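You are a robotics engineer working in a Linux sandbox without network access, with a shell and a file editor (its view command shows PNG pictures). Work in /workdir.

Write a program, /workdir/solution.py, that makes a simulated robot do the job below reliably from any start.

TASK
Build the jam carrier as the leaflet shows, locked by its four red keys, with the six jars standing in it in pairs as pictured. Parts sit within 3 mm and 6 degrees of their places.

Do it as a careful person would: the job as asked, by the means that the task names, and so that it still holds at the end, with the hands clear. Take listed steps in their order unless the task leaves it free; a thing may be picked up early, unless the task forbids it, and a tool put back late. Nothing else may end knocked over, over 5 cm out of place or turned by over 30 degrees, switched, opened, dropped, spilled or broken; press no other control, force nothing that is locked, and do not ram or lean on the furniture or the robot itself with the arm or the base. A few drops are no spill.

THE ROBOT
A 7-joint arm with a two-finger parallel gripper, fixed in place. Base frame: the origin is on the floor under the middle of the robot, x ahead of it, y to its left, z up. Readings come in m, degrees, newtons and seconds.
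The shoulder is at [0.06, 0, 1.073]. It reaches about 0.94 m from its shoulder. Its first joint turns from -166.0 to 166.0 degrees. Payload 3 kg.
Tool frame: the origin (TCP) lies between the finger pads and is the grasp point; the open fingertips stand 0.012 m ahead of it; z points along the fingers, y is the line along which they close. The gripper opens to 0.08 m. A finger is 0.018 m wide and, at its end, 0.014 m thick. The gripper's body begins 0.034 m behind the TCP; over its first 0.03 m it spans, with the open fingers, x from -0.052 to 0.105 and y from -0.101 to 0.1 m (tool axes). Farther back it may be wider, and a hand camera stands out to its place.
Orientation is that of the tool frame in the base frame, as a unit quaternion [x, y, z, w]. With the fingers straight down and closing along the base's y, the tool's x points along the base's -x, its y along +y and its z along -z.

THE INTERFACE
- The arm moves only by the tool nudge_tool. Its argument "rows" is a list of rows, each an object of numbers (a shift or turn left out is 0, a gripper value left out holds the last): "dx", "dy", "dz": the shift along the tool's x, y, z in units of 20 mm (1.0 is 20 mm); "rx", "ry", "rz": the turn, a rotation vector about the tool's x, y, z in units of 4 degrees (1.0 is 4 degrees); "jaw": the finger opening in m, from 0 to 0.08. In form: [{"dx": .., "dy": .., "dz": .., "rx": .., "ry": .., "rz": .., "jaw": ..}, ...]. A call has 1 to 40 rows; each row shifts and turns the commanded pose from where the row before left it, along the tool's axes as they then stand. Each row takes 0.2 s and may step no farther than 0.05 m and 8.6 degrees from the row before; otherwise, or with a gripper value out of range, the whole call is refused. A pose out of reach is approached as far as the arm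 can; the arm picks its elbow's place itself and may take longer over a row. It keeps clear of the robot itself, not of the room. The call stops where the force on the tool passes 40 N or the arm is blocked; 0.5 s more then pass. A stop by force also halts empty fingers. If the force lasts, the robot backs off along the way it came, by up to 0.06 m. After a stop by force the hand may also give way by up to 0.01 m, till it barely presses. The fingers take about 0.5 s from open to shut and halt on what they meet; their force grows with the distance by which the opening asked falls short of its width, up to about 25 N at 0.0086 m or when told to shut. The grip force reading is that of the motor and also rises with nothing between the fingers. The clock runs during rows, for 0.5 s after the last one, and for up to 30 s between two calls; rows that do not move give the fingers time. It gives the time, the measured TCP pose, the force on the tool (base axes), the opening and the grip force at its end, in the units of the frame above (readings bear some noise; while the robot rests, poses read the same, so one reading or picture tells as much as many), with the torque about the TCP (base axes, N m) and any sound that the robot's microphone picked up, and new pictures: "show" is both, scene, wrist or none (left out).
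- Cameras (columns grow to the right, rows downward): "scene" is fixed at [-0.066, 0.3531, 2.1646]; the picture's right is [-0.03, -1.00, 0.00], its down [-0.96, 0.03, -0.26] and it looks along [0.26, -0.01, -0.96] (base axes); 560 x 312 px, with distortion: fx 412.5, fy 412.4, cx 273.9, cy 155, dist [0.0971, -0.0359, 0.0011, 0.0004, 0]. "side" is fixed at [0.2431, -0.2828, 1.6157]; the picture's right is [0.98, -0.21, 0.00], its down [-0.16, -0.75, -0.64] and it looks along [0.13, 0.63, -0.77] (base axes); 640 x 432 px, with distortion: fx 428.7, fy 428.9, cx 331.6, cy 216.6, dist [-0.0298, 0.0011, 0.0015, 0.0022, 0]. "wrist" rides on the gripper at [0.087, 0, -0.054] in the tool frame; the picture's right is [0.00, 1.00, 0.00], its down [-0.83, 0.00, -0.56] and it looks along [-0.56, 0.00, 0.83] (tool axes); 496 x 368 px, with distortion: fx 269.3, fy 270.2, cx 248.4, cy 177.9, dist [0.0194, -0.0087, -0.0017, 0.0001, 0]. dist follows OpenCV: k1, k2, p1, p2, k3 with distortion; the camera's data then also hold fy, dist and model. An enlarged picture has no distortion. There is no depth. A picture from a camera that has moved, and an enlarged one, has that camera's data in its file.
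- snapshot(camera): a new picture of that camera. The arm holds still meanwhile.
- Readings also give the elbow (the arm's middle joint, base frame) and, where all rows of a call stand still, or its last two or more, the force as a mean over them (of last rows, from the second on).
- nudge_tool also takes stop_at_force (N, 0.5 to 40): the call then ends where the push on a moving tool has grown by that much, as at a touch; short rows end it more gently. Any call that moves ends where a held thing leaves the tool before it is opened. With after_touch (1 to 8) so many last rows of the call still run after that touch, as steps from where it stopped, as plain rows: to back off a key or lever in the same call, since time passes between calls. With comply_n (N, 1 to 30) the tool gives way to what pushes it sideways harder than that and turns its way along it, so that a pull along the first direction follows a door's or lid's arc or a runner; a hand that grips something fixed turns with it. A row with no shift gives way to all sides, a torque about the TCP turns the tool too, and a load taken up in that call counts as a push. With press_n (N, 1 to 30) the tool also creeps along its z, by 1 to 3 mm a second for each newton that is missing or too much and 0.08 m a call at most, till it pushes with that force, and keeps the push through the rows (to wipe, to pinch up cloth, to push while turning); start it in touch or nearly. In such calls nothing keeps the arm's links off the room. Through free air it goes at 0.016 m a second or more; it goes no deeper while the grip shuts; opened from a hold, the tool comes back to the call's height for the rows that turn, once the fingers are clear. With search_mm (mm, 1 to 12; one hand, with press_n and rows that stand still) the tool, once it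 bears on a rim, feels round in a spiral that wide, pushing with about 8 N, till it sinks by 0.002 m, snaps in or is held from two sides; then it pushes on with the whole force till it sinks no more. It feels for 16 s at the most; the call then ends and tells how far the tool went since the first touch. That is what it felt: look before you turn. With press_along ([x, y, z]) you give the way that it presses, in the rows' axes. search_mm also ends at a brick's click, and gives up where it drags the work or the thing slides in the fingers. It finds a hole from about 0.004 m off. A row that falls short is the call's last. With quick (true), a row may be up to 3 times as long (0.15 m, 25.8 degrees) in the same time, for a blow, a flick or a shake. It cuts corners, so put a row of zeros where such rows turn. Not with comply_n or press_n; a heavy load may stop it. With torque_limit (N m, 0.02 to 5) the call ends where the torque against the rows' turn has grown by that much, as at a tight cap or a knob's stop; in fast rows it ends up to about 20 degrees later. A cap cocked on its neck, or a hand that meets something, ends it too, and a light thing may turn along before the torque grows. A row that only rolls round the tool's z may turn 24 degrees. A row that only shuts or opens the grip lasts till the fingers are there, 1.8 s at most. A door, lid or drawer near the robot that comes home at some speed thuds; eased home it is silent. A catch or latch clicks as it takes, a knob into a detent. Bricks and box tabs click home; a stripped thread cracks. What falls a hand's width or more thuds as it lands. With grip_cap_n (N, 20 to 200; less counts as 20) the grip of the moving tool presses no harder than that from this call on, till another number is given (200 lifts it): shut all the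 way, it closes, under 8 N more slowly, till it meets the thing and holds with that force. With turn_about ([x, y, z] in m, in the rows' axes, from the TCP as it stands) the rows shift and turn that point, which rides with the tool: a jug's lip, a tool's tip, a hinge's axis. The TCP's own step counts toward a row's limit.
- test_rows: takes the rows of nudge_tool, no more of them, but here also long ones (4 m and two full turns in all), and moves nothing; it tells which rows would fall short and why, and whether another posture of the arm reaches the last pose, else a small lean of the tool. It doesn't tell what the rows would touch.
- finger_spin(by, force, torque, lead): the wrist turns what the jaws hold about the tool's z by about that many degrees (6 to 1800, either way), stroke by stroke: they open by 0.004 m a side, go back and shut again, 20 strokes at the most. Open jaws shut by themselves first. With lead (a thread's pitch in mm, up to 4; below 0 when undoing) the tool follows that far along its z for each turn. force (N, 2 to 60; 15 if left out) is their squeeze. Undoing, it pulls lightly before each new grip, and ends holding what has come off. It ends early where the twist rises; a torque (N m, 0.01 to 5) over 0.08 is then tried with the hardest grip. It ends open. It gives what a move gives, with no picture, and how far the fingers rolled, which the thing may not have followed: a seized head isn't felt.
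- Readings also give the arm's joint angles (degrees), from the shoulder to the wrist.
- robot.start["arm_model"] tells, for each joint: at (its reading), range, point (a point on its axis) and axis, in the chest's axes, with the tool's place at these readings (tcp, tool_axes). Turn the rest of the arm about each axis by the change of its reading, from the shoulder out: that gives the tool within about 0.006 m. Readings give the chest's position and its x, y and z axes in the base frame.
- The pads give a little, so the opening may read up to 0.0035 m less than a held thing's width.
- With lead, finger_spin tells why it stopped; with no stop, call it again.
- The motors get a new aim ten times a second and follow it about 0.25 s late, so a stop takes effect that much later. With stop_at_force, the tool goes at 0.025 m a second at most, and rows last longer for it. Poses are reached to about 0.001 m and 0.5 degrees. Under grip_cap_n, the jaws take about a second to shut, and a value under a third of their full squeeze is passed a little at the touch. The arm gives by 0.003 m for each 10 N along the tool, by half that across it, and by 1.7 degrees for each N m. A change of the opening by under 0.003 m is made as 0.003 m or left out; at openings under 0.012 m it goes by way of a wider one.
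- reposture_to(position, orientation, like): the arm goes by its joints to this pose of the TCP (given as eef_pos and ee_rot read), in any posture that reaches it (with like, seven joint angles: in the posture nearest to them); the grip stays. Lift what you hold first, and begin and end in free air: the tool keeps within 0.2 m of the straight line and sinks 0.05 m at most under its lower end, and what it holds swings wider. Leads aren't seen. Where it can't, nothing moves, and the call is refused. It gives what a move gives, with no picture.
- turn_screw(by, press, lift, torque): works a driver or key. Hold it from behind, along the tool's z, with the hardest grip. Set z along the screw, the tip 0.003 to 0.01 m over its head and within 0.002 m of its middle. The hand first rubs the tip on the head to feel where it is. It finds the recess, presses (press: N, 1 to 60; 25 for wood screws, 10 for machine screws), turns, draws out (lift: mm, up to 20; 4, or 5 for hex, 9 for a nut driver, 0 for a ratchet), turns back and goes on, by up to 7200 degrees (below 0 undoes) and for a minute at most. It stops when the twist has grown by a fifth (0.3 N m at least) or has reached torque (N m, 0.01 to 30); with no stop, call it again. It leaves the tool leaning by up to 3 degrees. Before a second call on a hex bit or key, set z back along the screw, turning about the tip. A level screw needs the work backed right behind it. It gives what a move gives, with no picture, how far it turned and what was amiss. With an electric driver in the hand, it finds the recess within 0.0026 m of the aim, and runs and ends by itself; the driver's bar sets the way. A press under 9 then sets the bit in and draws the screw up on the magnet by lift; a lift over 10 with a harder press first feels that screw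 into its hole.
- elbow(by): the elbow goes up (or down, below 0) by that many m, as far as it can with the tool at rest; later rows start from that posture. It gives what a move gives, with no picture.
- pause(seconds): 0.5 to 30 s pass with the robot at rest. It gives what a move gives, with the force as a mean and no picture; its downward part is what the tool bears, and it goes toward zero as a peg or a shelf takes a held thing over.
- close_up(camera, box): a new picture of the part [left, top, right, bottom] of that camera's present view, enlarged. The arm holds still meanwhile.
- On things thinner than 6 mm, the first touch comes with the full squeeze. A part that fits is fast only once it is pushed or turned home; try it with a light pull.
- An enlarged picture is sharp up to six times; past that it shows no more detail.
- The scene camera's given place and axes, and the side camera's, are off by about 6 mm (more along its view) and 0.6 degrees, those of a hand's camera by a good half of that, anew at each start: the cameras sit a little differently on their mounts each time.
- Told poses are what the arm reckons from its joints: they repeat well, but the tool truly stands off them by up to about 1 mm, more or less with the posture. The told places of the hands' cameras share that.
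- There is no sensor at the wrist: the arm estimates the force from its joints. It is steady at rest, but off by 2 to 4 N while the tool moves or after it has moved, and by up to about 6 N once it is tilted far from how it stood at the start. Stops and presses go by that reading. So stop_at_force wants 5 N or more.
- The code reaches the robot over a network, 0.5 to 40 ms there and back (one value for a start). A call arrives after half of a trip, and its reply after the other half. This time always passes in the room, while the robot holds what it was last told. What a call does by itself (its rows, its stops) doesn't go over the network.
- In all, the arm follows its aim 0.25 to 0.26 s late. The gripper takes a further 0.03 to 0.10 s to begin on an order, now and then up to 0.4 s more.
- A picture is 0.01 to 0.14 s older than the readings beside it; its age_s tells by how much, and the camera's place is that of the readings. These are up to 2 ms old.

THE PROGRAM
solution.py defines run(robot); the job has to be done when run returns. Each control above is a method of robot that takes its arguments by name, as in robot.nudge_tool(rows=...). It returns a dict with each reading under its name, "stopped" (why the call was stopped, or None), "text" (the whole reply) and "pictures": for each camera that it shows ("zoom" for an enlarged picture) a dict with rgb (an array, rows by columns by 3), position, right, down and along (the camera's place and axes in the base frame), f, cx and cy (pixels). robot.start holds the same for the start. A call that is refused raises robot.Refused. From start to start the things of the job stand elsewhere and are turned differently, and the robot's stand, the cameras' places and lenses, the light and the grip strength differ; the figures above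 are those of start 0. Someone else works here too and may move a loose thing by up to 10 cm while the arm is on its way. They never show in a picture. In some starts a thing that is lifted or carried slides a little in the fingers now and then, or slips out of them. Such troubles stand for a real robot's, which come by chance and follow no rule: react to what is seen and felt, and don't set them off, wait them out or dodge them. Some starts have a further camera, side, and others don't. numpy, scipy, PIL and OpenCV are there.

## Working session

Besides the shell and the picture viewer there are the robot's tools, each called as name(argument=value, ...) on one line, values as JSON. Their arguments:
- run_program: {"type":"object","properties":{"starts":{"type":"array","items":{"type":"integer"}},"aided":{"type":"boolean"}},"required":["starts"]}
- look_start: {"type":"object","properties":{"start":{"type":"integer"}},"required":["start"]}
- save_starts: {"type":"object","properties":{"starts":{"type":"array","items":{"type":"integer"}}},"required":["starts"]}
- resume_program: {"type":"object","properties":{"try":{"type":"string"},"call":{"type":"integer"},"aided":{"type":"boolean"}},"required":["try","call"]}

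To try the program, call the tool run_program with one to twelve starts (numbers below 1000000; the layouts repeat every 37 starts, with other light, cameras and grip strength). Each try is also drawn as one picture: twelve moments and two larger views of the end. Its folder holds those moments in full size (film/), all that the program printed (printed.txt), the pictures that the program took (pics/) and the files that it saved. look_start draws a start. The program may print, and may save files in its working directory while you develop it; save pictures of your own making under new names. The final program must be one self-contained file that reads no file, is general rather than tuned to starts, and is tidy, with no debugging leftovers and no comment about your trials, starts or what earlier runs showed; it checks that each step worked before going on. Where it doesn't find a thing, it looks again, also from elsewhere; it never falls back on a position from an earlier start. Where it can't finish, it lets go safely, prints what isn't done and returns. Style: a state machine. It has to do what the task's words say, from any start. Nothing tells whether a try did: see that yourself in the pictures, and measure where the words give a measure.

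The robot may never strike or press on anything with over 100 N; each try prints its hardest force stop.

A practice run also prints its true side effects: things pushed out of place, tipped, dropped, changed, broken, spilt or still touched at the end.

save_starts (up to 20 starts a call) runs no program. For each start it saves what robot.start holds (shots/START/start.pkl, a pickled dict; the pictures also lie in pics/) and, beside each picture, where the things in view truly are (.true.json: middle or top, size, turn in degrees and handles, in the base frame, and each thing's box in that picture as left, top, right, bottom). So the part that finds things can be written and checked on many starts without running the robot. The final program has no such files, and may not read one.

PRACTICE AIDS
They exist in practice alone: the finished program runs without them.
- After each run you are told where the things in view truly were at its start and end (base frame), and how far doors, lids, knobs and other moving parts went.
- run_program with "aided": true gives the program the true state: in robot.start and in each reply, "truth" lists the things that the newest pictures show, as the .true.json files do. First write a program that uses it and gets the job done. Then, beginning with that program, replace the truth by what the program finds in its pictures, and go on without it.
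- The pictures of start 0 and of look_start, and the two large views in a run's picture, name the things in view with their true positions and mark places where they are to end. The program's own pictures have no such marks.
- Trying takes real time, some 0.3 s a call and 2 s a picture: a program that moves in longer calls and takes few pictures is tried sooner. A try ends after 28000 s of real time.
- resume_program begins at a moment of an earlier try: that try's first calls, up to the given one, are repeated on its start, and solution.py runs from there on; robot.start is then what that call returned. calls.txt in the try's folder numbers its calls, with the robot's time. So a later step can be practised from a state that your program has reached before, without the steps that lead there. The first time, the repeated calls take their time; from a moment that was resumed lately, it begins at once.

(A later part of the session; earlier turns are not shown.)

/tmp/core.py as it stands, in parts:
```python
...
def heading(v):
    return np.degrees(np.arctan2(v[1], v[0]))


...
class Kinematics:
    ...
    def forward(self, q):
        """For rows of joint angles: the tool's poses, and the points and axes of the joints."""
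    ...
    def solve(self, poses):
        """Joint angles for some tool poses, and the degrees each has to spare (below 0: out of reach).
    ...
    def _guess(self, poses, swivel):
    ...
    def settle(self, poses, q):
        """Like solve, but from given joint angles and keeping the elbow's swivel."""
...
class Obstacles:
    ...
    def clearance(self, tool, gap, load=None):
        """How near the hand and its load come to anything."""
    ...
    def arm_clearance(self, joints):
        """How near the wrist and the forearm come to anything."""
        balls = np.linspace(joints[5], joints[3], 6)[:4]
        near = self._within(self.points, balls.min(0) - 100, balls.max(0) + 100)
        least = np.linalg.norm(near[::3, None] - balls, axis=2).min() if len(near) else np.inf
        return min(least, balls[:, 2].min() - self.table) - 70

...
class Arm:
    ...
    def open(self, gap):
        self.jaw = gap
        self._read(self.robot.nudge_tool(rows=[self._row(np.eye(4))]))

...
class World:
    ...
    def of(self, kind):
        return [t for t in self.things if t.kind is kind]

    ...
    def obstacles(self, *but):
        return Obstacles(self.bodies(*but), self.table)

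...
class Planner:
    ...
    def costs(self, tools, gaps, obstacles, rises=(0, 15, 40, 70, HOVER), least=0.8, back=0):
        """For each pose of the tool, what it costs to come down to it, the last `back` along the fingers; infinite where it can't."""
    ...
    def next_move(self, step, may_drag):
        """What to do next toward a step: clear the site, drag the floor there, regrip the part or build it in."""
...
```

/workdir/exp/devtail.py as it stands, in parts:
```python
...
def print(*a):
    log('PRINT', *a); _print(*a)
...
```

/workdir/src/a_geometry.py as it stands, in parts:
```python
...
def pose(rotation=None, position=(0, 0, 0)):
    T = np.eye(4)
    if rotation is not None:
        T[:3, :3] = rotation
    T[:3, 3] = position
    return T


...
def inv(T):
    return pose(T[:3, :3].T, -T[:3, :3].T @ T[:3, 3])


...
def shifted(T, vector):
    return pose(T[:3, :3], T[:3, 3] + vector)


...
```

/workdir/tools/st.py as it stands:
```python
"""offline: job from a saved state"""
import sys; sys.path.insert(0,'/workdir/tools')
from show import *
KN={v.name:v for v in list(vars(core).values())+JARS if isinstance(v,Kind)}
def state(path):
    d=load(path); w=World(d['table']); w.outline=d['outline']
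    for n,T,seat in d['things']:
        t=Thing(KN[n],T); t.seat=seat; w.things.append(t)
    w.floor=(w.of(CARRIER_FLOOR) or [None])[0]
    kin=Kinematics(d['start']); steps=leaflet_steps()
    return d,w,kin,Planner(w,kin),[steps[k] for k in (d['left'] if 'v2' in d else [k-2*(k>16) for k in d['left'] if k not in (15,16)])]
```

```bash
cd /workdir && python -c "
from PIL import Image
ims=[Image.open(f'runs/025_start{s}/film.png').crop((0,560,1280,1000)) for s in (5,6,9)]
m=Image.new('RGB',(1280,1320))
for k,i in enumerate(ims): m.paste(i,(0,440*k))
m.save('pics/m.png')
"; awk '/call 455 pic 140/,/call 695 pic 201/' runs/025_start5/log.txt | grep -vE "^ *fit" | cut -c1-190 | head -150
```

```text
TROUBLE let go on purpose call 455 pic 140
== recover short divider call 455 t 643.4 cpu 124 mb 391 q [60. -3. 2. 133. 26. 31. -3.]
move back_off True err [1.1 0.7 0.3] ang 0.15 F [0.6 0.3 1.4] gap 10.1
== search short divider call 458 t 646.3 cpu 124 mb 391 q [60. -6. 2. 132. 24. 35. -1.]
FOUND short divider [141, 142] (array([352. , 613.1, 741.6]), 'up', array([0., 1., 0.]))
FOUND short divider [143, 144] (array([351.8, 613.1, 742.8]), 'up', array([-0., 1., -0.]))
== choose left 10 call 475 t 670.0 cpu 126 mb 391 q [47. 8. -2. 121. 0. 50. -47.]
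== locate short divider call 475 t 670.0 cpu 136 mb 391 q [47. 8. -2. 121. 0. 50. -47.]
== grip short divider call 482 t 686.0 cpu 136 mb 391 q [86. 36. 2. 113. 95. 37. 43.]
move grip True err [-0.5 0.2 -0.3] ang 0.12 F [0.3 -1.6 4.5] gap 17.9
closed 3.5 F [0.7 1.5 4.5]
== lift short divider call 484 t 688.5 cpu 136 mb 391 q [85. 40. 2. 111. 97. 37. 40.]
move lift True err [0.1 0.5 -0.8] ang 0.09 F [0.9 0. 2.1] gap 3.1 part-seat [437.8 119.3 18.2 0.2 -0.2 84.4]
== carry short divider call 485 t 690.4 cpu 136 mb 391 q [87. 35. 1. 113. 94. 37. 44.]
== bring short divider call 486 t 690.4 cpu 137 mb 391 q [87. 35. 1. 113. 94. 37. 44.]
== cross_divider short divider call 490 t 708.3 cpu 137 mb 391 q [60. 25. -8. 140. -8. -34. -173.]
STOP nudge_tool stopped in row 4: the arm was blocked; the commanded pose is now the measured one | clock: 712.6 eef_pos: [0.4136, 0.491, 0.8694] ee_rot: [0.813, 0.428, 0.348, -0.186] wrist_
move go False err [0.1 -3.1 19.1] ang 3.33 F [0.1 1.1 1.7] gap 3.1 part-seat [0.5 -0.8 64.1 3.3 -0.3 0.3]
TROUBLE the hand did not get through: stopped in row 4: the arm was blocked; the commanded pose is now the measured one call 494 pic 152
== recover short divider call 494 t 712.6 cpu 138 mb 391 q [49. 30. 5. 137. 0. -34. -183.]
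move back_off True err [0.4 0.4 0.] ang 0.00 F [0.5 2. 0.5] gap 3.1 part-seat [0.9 -0.4 89.1 3.3 -0.3 0.3]
== carry short divider call 511 t 734.4 cpu 139 mb 391 q [45. 8. 0. 121. -0. 51. -46.]
== bring short divider call 512 t 734.4 cpu 139 mb 391 q [45. 8. 0. 121. -0. 51. -46.]
== cross_divider short divider call 515 t 742.9 cpu 139 mb 391 q [48. 23. 6. 140. 0. -33. -183.]
move go False err [-0.4 -0.5 53.7] ang 0.17 F [1.3 1. 2.2] gap 3.1 part-seat [-0.3 -0.5 111.7 0.1 -0.2 0.]
TROUBLE the hand did not get through: None call 517 pic 156
== recover short divider call 517 t 744.0 cpu 140 mb 391 q [48. 24. 6. 140. 0. -33. -183.]
move back_off True err [0.3 -0.4 -0.4] ang 0.15 F [0.3 1.4 2.1] gap 3.1 part-seat [-0. -0.8 136.2 0.2 -0.2 0.]
== put_away short divider call 519 t 746.6 cpu 140 mb 391 q [47. 14. 7. 143. -1. -26. -181.]
== bring short divider call 519 t 746.6 cpu 140 mb 391 q [47. 14. 7. 143. -1. -26. -181.]
== slot_in short divider call 523 t 760.4 cpu 140 mb 391 q [80. 32. -1. 116. 88. 42. 44.]
move go True err [0.3 0.2 0.5] ang 0.22 F [0.7 0.7 2.9] gap 3.1
move go True err [-1. 1. -2.8] ang 0.25 F [1.2 1.1 4.] gap 3.1
move push True err [-0.4 0.2 -0.3] ang 0.08 F [1.4 0.8 8.1] gap 3.1
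expect 0.6 of 6.0 [-0.4 0.3 -0.2 0. 0. 0.1]
move go True err [0. -0. -0.5] ang 0.00 F [1.1 0.8 8.] gap 3.1
== release short divider call 533 t 781.3 cpu 141 mb 391 q [79. 39. -0. 112. 90. 42. 40.]
== verify short divider call 537 t 784.5 cpu 141 mb 391 q [78. 25. -0. 118. 82. 43. 50.]
== choose left 10 call 537 t 784.5 cpu 141 mb 391 q [78. 25. -0. 118. 82. 43. 50.]
== locate short divider call 537 t 784.5 cpu 151 mb 391 q [78. 25. -0. 118. 82. 43. 50.]
== grip short divider call 543 t 797.3 cpu 151 mb 391 q [77. 35. 2. 114. 87. 42. 42.]
move grip True err [0.2 -0.1 0.1] ang 0.33 F [1.3 -0.5 3.4] gap 18.3
closed 3.1 F [-1.3 0.2 3.5]
== lift short divider call 545 t 799.8 cpu 151 mb 391 q [76. 39. 3. 112. 89. 41. 39.]
move lift True err [0.4 1. -1.3] ang 0.41 F [0.4 -1.5 1.5] gap 3.1 part-seat [362.8 87.1 17.4 -0.4 0.3 84.6]
== carry short divider call 546 t 801.9 cpu 151 mb 391 q [77. 34. 1. 115. 88. 42. 42.]
== bring short divider call 547 t 801.9 cpu 151 mb 391 q [77. 34. 1. 115. 88. 42. 42.]
STOP nudge_tool stopped in row 12: the held thing left the tool; the commanded pose is now the measured one | clock: 808.5 eef_pos: [0.2744, 0.5749, 1.0507] ee_rot: [-0.248, 0.938, 0.243, 0.
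SOUND ['heard: thud']
move follow False err [162.1 -13.9 -30.8] ang 146.39 F [0.8 0.1 1.9] gap 0.0 part-seat [177.1 18.6 241. -15.3 77.3 123.3]
TROUBLE the arm was stopped on its way: stopped in row 12: the held thing left the tool; the commanded pose is now the measured one call 549 pic 164
== recover short divider call 549 t 808.5 cpu 152 mb 391 q [70. 4. -2. 124. 31. 33. 14.]
move back_off True err [-0.2 0.1 0.2] ang 0.11 F [0.5 1.2 1.1] gap 10.1
== search short divider call 552 t 811.7 cpu 152 mb 391 q [69. 1. -2. 123. 29. 37. 17.]
FOUND short divider [165, 166] (array([278.8, 585.4, 742.4]), 'up', array([-0., 1., -0.]))
FOUND short divider [167, 168] (array([279.3, 585.1, 744.3]), 'up', array([-0., 1., -0.]))
== choose left 10 call 569 t 836.7 cpu 155 mb 391 q [48. 9. -3. 121. 1. 51. -48.]
== locate short divider call 569 t 836.7 cpu 156 mb 391 q [48. 9. -3. 121. 1. 51. -48.]
== grip short divider call 576 t 845.6 cpu 156 mb 391 q [78. 41. -2. 107. -64. 46. -47.]
STOP nudge_tool stopped in row 10: the force on the tool changed by as much as was asked; the commanded pose now lies on the row's line, as far along as the tool got | clock: 848.2 eef_pos: 
move grip False err [-0.3 -0.7 3.] ang 0.20 F [0. 0.9 1.1] gap 46.0
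move go True err [0.1 -0.1 0.7] ang 0.15 F [-0.2 0.8 0.2] gap 46.0
closed 34.7 F [-0.4 -0.6 0.2]
== lift short divider call 579 t 850.4 cpu 156 mb 391 q [78. 44. -2. 105. -65. 45. -45.]
move lift True err [-0.4 0.4 0.8] ang 0.15 F [-0.4 0.7 -0.1] gap 34.7
== carry short divider call 580 t 852.3 cpu 156 mb 391 q [77. 39. -1. 108. -64. 47. -48.]
== bring short divider call 581 t 852.3 cpu 156 mb 391 q [77. 39. -1. 108. -64. 47. -48.]
== slot_in short divider call 583 t 856.9 cpu 157 mb 391 q [62. 64. 35. 60. -14. 88. -140.]
move go False err [0.4 9.6 2.] ang 12.35 F [-1.4 -1.5 1.2] gap 34.7
TROUBLE the hand did not get through: None call 584 pic 174
== recover short divider call 584 t 858.6 cpu 157 mb 391 q [69. 77. 34. 31. -12. 107. -143.]
move back_off True err [0.3 -0.1 -0.5] ang 0.00 F [-0.2 -1.3 -0.3] gap 34.7
move back_off False err [-0.3 5.1 -47.4] ang 0.00 F [-0.6 -1.3 1.] gap 34.7
STOP reposture_to the held thing left the tool; the commanded pose is now the measured one | clock: 871.5 eef_pos: [0.2514, 0.4627, 0.8238] ee_rot: [-0.351, 0.935, -0.027, -0.031] wrist_forc
TROUBLE the arm was stopped on its way: the held thing left the tool; the commanded pose is now the measured one call 593 pic 174
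== recover short divider call 593 t 871.5 cpu 157 mb 391 q [64. 20. 4. 134. -2. 31. 27.]
move back_off True err [-0. 0.4 -0.1] ang 0.00 F [-0.8 -1.5 0.8] gap 40.6
== search short divider call 596 t 875.3 cpu 157 mb 391 q [62. 7. 5. 133. -0. 45. 26.]
FOUND short divider [175, 176, 177] (array([277. , 494.1, 742.]), 'up', array([-0., 1., -0.]))
FOUND short divider [178, 179] (array([277.1, 493.7, 742.6]), 'up', array([-0., 1., 0.]))
== choose left 10 call 611 t 895.3 cpu 160 mb 391 q [57. 9. -13. 121. 3. 51. -49.]
== locate short divider call 611 t 895.3 cpu 161 mb 391 q [57. 9. -13. 121. 3. 51. -49.]
== grip short divider call 617 t 901.8 cpu 162 mb 391 q [87. 29. -22. 143. -23. -11. 42.]
STOP nudge_tool stopped in row 10: the force on the tool changed by as much as was asked; the commanded pose now lies on the row's line, as far along as the tool got | clock: 904.6 eef_pos: 
move grip False err [-0.6 0.2 2.3] ang 0.18 F [0.8 0.6 1.2] gap 46.0
move go True err [0. -0.2 -0.5] ang 0.00 F [0.6 0.7 1.2] gap 46.0
closed 34.7 F [-1.1 0. 1.4]
== lift short divider call 620 t 906.7 cpu 162 mb 391 q [88. 34. -22. 142. -22. -14. 43.]
move lift True err [0. -0.2 -0.4] ang 0.41 F [1. 0.2 0.7] gap 34.7
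== carry short divider call 621 t 908.7 cpu 162 mb 391 q [87. 27. -22. 144. -22. -9. 42.]
== bring short divider call 622 t 908.7 cpu 162 mb 391 q [87. 27. -22. 144. -22. -9. 42.]
== slot_in short divider call 626 t 919.5 cpu 162 mb 391 q [95. 38. 2. 116. -132. 73. -20.]
move go True err [-0. -0.4 0.5] ang 0.23 F [2. 1. 2.] gap 34.7
move go True err [-0.5 -0.7 -1.4] ang 0.24 F [0.9 3. 2.1] gap 34.7
move push True err [-0.6 -1.4 -1.5] ang 0.24 F [0.3 2.4 2.1] gap 34.7
expect 3.6 of 6.0 [-0.7 -2. -1.5 -1. 0. -0.2]
move go True err [-0.6 -1.1 -1.3] ang 0.10 F [1.4 2.1 2.3] gap 34.7
== release short divider call 636 t 942.0 cpu 163 mb 391 q [93. 42. 3. 112. -131. 67. -20.]
== verify short divider call 640 t 945.0 cpu 163 mb 391 q [92. 28. 4. 118. -128. 62. -27.]
FOUND short divider [190, 191] (array([123.2, 698.1, 805.2]), 'up', array([0.9, 0.3, 0.]))
== choose left 10 call 646 t 953.0 cpu 173 mb 391 q [67. 16. 12. 113. 4. 46. -50.]
== locate short divider call 646 t 953.0 cpu 174 mb 391 q [67. 16. 12. 113. 4. 46. -50.]
== grip short divider call 653 t 970.8 cpu 174 mb 391 q [73. 66. 48. 62. -77. 102. -194.]
move grip True err [-0.1 -0.3 -0.5] ang 0.27 F [-0.3 -0.9 1.2] gap 17.5
closed 3.5 F [0.3 -0.2 0.9]
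== lift short divider call 656 t 974.8 cpu 174 mb 391 q [70. 69. 48. 64. -79. 99. -192.]
move lift True err [0.3 -0.1 -0.1] ang 0.36 F [-0.4 0.1 0.] gap 3.1 part-seat [338.4 24.4 75. 57.6 74. 50.]
== carry short divider call 657 t 976.8 cpu 174 mb 391 q [70. 65. 49. 65. -78. 101. -193.]
== bring short divider call 658 t 976.8 cpu 174 mb 391 q [70. 65. 49. 65. -78. 101. -193.]
== cross_divider short divider call 675 t 997.8 cpu 175 mb 391 q [108. 29. -50. 123. 145. 16. 55.]
move go True err [0.2 -0.4 0.3] ang 0.17 F [1.9 1.3 1.7] gap 3.1 part-seat [0.2 -0.5 47.4 -0.2 0. 0.1]
move go True err [-0.3 0.6 -0.8] ang 0.24 F [1. 1.3 3.3] gap 3.1 part-seat [-0.2 0.4 40.9 -0.2 -0.1 0.1]
move go True err [0.2 0.3 -0.6] ang 0.17 F [0.3 1.3 2.4] gap 3.1 part-seat [0.2 0.2 18.5 -0.2 0. 0.1]
move go True err [0.2 0.5 -0.2] ang 0.17 F [0.7 1.2 2.7] gap 3.1 part-seat [0.3 0.3 13.4 -0.2 0. 0.1]
move push True err [0.4 0.4 0.1] ang 0.24 F [1.5 2. 2.8] gap 3.1 part-seat [0.5 0.3 8.3 -0.2 -0.1 0.1]
expect 0.7 of 4.0 [0.5 0.1 -0.3 -0.1 -0. -0.]
== release short divider call 684 t 1015.2 cpu 176 mb 391 q [105. 44. -46. 121. 157. 27. 52.]
== verify short divider call 688 t 1018.9 cpu 176 mb 391 q [109. 28. -51. 125. 146. 16. 54.]
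RESULT short divider True [0.7 0.1 0.1 0.1 -0.3 0.] sup 0.88 n 231
== choose left 9 call 695 t 1028.8 cpu 177 mb 391 q [48. 20. 7. 102. -11. 68. -35.]
TROUBLE no way is found to bring the short divider to its place call 695 pic 201
```

View /workdir/pics/m.png

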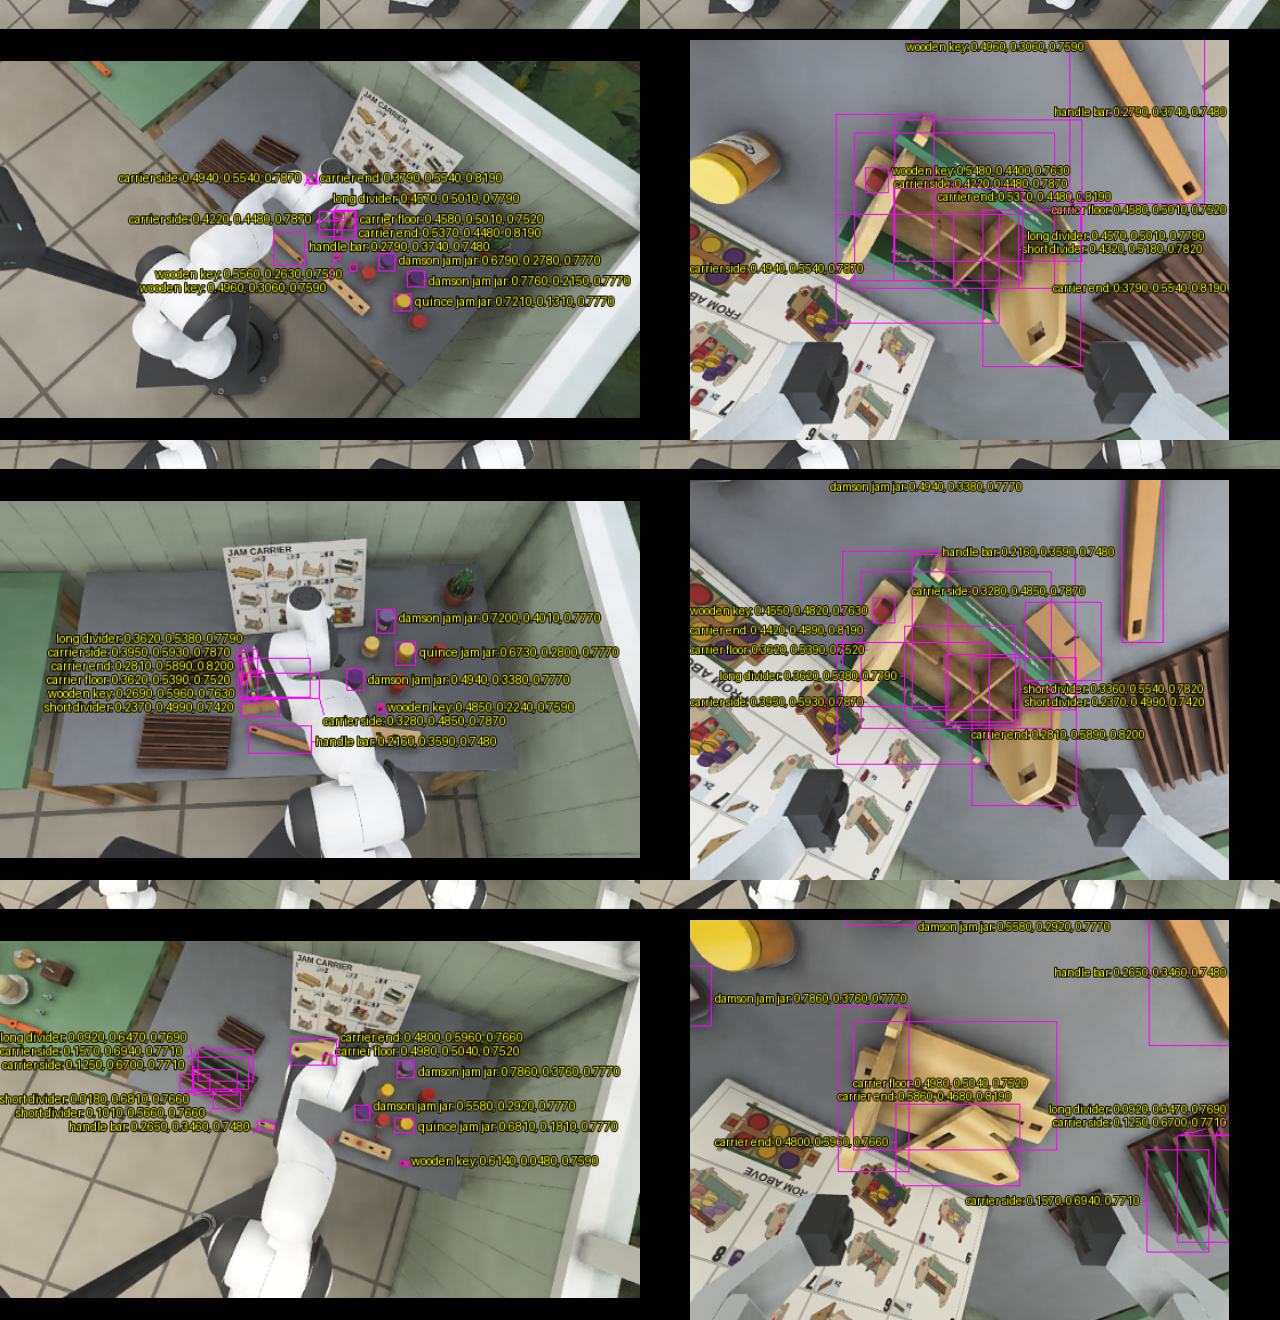

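```bash
cd /workdir && cat > /tmp/a1.py <<'E'
import sys; sys.path.insert(0,'/workdir/tools')
from st import *
np.set_printoptions(precision=1,suppress=True,linewidth=160)
d,w,kin,P,steps=state('runs/025_start5/state_0475.pkl')
print(d.keys())
m=P.next_move(steps[0],False)
print(m.method,m.hold.cost,m.hold.pick,m.hold.drop)
held=inv(m.hold.pose)
for up in (0,20,40,70,100):
    T=shifted(w.floor.pose@m.entry@m.hold.pose,up*Z)
    q,s=kin.solve([T]); print(up,q[0],s)
    for sw in (0,30,-30,55,-55):
        q,s=kin.settle([T],kin._guess(np.array([T]),sw)); print('    ',sw,q[0],s)
E
OMP_NUM_THREADS=1 python /tmp/a1.py; sed -n 484,496p runs/025_start5/calls.txt | cut -c1-250; cat src/a_geometry.py | sed -n 60,200p
```

```text
dict_keys(['v2', 'table', 'outline', 'things', 'mount', 'grey', 'aim', 'jaw', 'left', 'may_drag', 'calls', 'pics', 'start', 'cams'])
cross_divider 4.388969358496978 Access(number=np.int64(0), back=0) Access(number=np.int64(0), back=0)
0 [114.7  53.2 -55.  123.  153.   32.   65.7] [8.3]
     0 [  53.1   42.1    0.   132.9   -3.1  -45.  -179.7] [-12.]
     30 [  27.3   47.1   30.   132.4   11.6  -46.2 -209.3] [-13.2]
     -30 [  79.1   47.4  -30.   131.6  -16.9  -47.7 -150.7] [-14.7]
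     55 [  -7.1   54.1   55.   121.9 -155.1   28.6  -67.6] [8.9]
     -55 [114.7  53.2 -55.  123.  153.   32.   65.7] [11.]
20 [114.1  48.6 -55.  123.6 150.9  29.6  63.9] [10.3]
     0 [  53.1   38.6    0.   134.7   -3.3  -43.3 -179.6] [-10.3]
     30 [  27.5   43.3   30.   134.1   12.3  -44.4 -207.9] [-11.4]
     -30 [  78.8   43.5  -30.   133.3  -17.8  -45.9 -151.7] [-12.9]
     55 [  -6.5   49.6   55.   122.5 -153.3   26.3  -65.6] [10.7]
     -55 [114.1  48.6 -55.  123.6 150.9  29.6  63.9] [13.1]
40 [113.7  44.2 -55.  124.  148.9  27.2  62.5] [12.4]
     0 [  53.    35.1   -0.   136.2   -3.4  -41.4 -179.4] [-8.4]
     30 [  27.6   39.4   30.   135.7   12.8  -42.4 -206.6] [-9.4]
     -30 [  78.6   39.7  -30.   134.9  -18.7  -43.9 -152.7] [-10.9]
     55 [  -6.    45.2   55.   122.9 -151.5   23.9  -63.9] [12.5]
     -55 [113.7  44.2 -55.  124.  148.9  27.2  62.5] [15.1]
70 [113.2  38.  -55.  124.4 145.7  23.2  61. ] [15.6]
     0 [  53.    29.9   -0.   138.3   -3.8  -38.2 -179.1] [-5.2]
     30 [  27.8   33.6   30.   137.7   13.4  -39.1 -204.5] [-6.1]
     -30 [  78.3   33.9  -30.   136.9  -20.   -40.5 -154.1] [-7.5]
     55 [  8.3  46.2  55.  134.9  29.7 -44.5 127. ] [-11.5]
     -55 [113.2  38.  -55.  124.4 145.7  23.2  61. ] [18.3]
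100 [113.1  32.2 -55.  124.4 142.2  19.1  60.4] [19.]
     0 [  52.9   24.8    0.   139.9   -4.2  -34.7 -178.6] [-1.7]
     30 [  27.9   27.9   30.   139.4   13.6  -35.4 -202.3] [-2.4]
     -30 [  78.    28.2  -30.   138.5  -21.1  -36.7 -155.4] [-3.7]
     55 [  8.5  38.7  55.  136.6  31.4 -40.1 130.7] [-11.7]
     -55 [113.1  32.2 -55.  124.4 142.2  19.1  60.4] [21.8]
484 688.5 s nudge_tool
485 690.4 s nudge_tool
486 690.4 s snapshot
487 694.2 s nudge_tool
488 702.8 s nudge_tool
489 703.5 s nudge_tool
490 708.3 s nudge_tool
491 708.4 s snapshot
492 710.2 s nudge_tool
493 710.2 s snapshot
494 712.6 s nudge_tool
495 714.1 s nudge_tool
496 715.4 s nudge_tool
    return A @ motion(six_of(inv(A) @ B) * share)


def shifted(T, vector):
    return pose(T[:3, :3], T[:3, 3] + vector)


def unit(v):
    return v / np.maximum(np.linalg.norm(v, axis=-1, keepdims=True), 1e-9)


def heading(v):
    return np.degrees(np.arctan2(v[1], v[0]))


def level(angle):
    return np.array([np.cos(np.radians(angle)), np.sin(np.radians(angle)), 0.0])


def wrap(angle, period=360.0):
    return (angle + period / 2) % period - period / 2


# ---------------------------------------------------------------- shapes

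class Prism:
    """An outline with holes, drawn in two of the axes and pushed out along the third."""

    def __init__(self, axes, span, outline, *holes, round_=False):
        self.axes = ['xyz'.index(a) for a in axes]
        self.low, self.high = span
        self.round = round_
        loops = [self._wound(outline, 1)] + [self._wound(h, -1) for h in holes]
        self.a = np.vstack(loops)
        self.outer = slice(len(loops[0]))
        starts = np.cumsum([0] + [len(loop) for loop in loops])
        self.following = np.concatenate([np.roll(np.arange(a, b), -1) for a, b in zip(starts, starts[1:])])
        self.b = self.a[self.following]
        self.normal = unit((self.b - self.a)[:, ::-1] * (1, -1))
        self.normal_before = self.normal[np.argsort(self.following)]
        self.corners = np.vstack([self.lift(self.a, self.low), self.lift(self.a, self.high)])

    @staticmethod
    def _wound(loop, sense):
        p = np.array(loop, float)
        area = np.sum(p[:, 0] * np.roll(p[:, 1], -1) - p[:, 1] * np.roll(p[:, 0], -1))
        return p if area * sense > 0 else p[::-1]

    def lift(self, flat, height):
        out = np.empty((len(flat), 3))
        out[:, self.axes[:2]] = flat
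        out[:, self.axes[2]] = height
        return out

    def covers(self, flat):
        u, v = flat[:, :1], flat[:, 1:]
        (au, av), (bu, bv) = self.a.T, self.b.T
        spans = (av > v) != (bv > v)
        return (spans & (u < au + (v - av) * (bu - au) / np.where(bv == av, 1, bv - av))).sum(1) % 2 == 1

    def hides(self, points, eye):
        """For each point, whether its line to the eye passes through the prism."""
        p = points[:, self.axes]
        d = eye[self.axes] - p
        w = np.where(np.abs(d[:, 2]) < 1e-9, 1e-9, d[:, 2])
        ends = np.clip(np.sort(np.c_[self.low - p[:, 2], self.high - p[:, 2]] / w[:, None], 1), 0, 1)
        s, e = p[:, :2] + d[:, :2] * ends[:, :1], p[:, :2] + d[:, :2] * ends[:, 1:]
        near = (ends[:, 1] > ends[:, 0]) & (np.maximum(s, e) > self.a.min(0)).all(1) \
            & (np.minimum(s, e) < self.a.max(0)).all(1)
        s, e = s[near, None], e[near, None]

        def side(a, b, c):
            return (b[..., 0] - a[..., 0]) * (c[..., 1] - a[..., 1]) > (b[..., 1] - a[..., 1]) * (c[..., 0] - a[..., 0])

        cut = (side(s, e, self.a) != side(s, e, self.b)) & (side(self.a, self.b, s) != side(self.a, self.b, e))
        near[near] = cut.any(1) | self.covers(s[:, 0])
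        return near

    def edges(self):
        """Each edge as its ends, the normals of its two faces and whether it only shows in outline."""
        out = []
        walls, before = self.lift(self.normal, 0), self.lift(self.normal_before, 0)
        for height, sense in ((self.low, -1), (self.high, 1)):
            cap = np.eye(3)[self.axes[2]] * sense
            out += [(a, b, n, cap, False) for a, b, n in zip(self.lift(self.a, height), self.lift(self.b, height), walls)]
        return out + [(a, b, n, m, self.round)
                      for a, b, n, m in zip(self.lift(self.a, self.low), self.lift(self.a, self.high), walls, before)]

    def skin(self, step):
        """Points spread evenly over the surface, each with its normal."""
        def spread(length):
            count = max(1, int(round(length / step)))
            return (np.arange(count) + 0.5) / count

        rim = np.vstack([[np.r_[a + share * (b - a), n] for share in spread(np.linalg.norm(b - a))]
                         for a, b, n in zip(self.a, self.b, self.normal)])
        low, size = self.a.min(0), np.ptp(self.a, axis=0)
        face = low + size * np.array(list(itertools.product(*map(spread, size))))
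        face = face[self.covers(face)]
        heights = self.low + (self.high - self.low) * spread(self.high - self.low)
        return np.vstack([np.c_[self.lift(rim[:, :2], h), self.lift(rim[:, 2:], 0)] for h in heights]
                         + [np.c_[self.lift(face, h), self.lift(0 * face, s)] for h, s in ((self.low, -1), (self.high, 1))])


class Shape:
    """A rigid body made of prisms, with points along its edges and over its surface; `bevel` is the edges' radius."""

    def __init__(self, *prisms, step=6.0, bevel=0.0):
        self.prisms = prisms
        self.pitch = step / 6
        self.corners = np.vstack([p.corners for p in prisms])
        self.low, self.high = self.corners.min(0), self.corners.max(0)
        self.middle = (self.low + self.high) / 2
        self.radius = np.linalg.norm(self.high - self.low) / 2
        self.skin, self.normals = np.hsplit(np.vstack([p.skin(step) for p in prisms]), 2)
        rows = []
        for a, b, n, m, smooth in [e for p in prisms for e in p.edges()]:
            count = max(1, int(round(np.linalg.norm(b - a) / self.pitch)))
            points = a + (b - a) * ((np.arange(count) + 0.5) / count)[:, None]
            rows.append(np.c_[points, np.tile(np.r_[unit(b - a), n, m, smooth, bevel], (count, 1))])
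        rows = np.vstack(rows)
        free = np.ones(len(rows), bool)
        for p in prisms if len(prisms) > 1 else ():
            for out, back in ((6, 9), (9, 6)):
                q = (rows[:, :3] + 0.3 * rows[:, out:out + 3] - 0.1 * rows[:, back:back + 3])[:, p.axes]
                free &= ~((q[:, 2] > p.low) & (q[:, 2] < p.high) & p.covers(q[:, :2]))
        self.rim = rows[free]
        self.cloud = np.vstack([p.skin(0.6 * step)[:, :3] for p in prisms] + [self.corners, self.rim[::3, :3]])

    def hides(self, points, eye):
        hidden = np.zeros(len(points), bool)
        ray = unit(points - eye)
        near = np.linalg.norm(np.cross(ray, self.middle - eye), axis=1) < self.radius
        if near.any():
            hidden[near] = np.any([p.hides(points[near], eye) for p in self.prisms], 0)
        return hidden


class Group:
    """Shapes at fixed poses, to be looked at as one."""
    pitch = 1.0
```

```bash
cd /workdir && cat >> /tmp/a1.py <<'E'
print('----')
st=steps[0]
loose=[t for t in w.of(st.kind) if t.seat is None]
ob=w.obstacles(*loose)
for hold in st.kind.grasps[:4]:
  for _,e in st.goals:
    T=w.floor.pose@e@hold.pose
    q,s=kin.solve([T]); print(q[0],s,P.costs([T],8,ob), ob.clearance(T,8), ob.arm_clearance(kin.forward(q)[1][0]))
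print(w.floor.pose[:3,3],heading(w.floor.pose[:3,0]))
E
OMP_NUM_THREADS=1 python /tmp/a1.py | sed -n '/----/,$p'
```

```text
----
[  18.    39.1   30.   114.6 -136.8    9.2  -64.9] [25.7] [inf] -0.6338073353311984 88.01140075813066
[ 54.7  85.1  -0.   28.   -1.  118.   -1.5] [-99.] [inf] -0.63380180277818 10.45672417449778
[ 88.7  37.6 -30.  116.2 146.3  14.2  50.7] [16.2] [7.6] 1.2333340861172997 192.37940664809207
[ 54.8  91.1  -0.   28.   -1.2 129.1  -1.7] [-99.] [inf] 1.2333440555961994 -16.038881195446095
[  -7.2   54.4   55.   121.1 -146.4   26.7  -75.8] [14.9] [inf] 3.6549637629368905 160.7308389955815
[ 54.9 102.1  -0.   28.   -1.8 150.3  -2.4] [-99.] [inf] 3.6549690059382414 -68.10205841450613
[114.7  53.2 -55.  123.  153.   32.   65.7] [8.3] [3.6] 5.6669216206505855 162.07357673061824
[  64.5  135.2   -0.1   28.  -117.6  186.8 -124.1] [-99.] [inf] 5.666919701996327 -363.38701618092955
[457.8 501.4 740.3] 146.02881336705278
```

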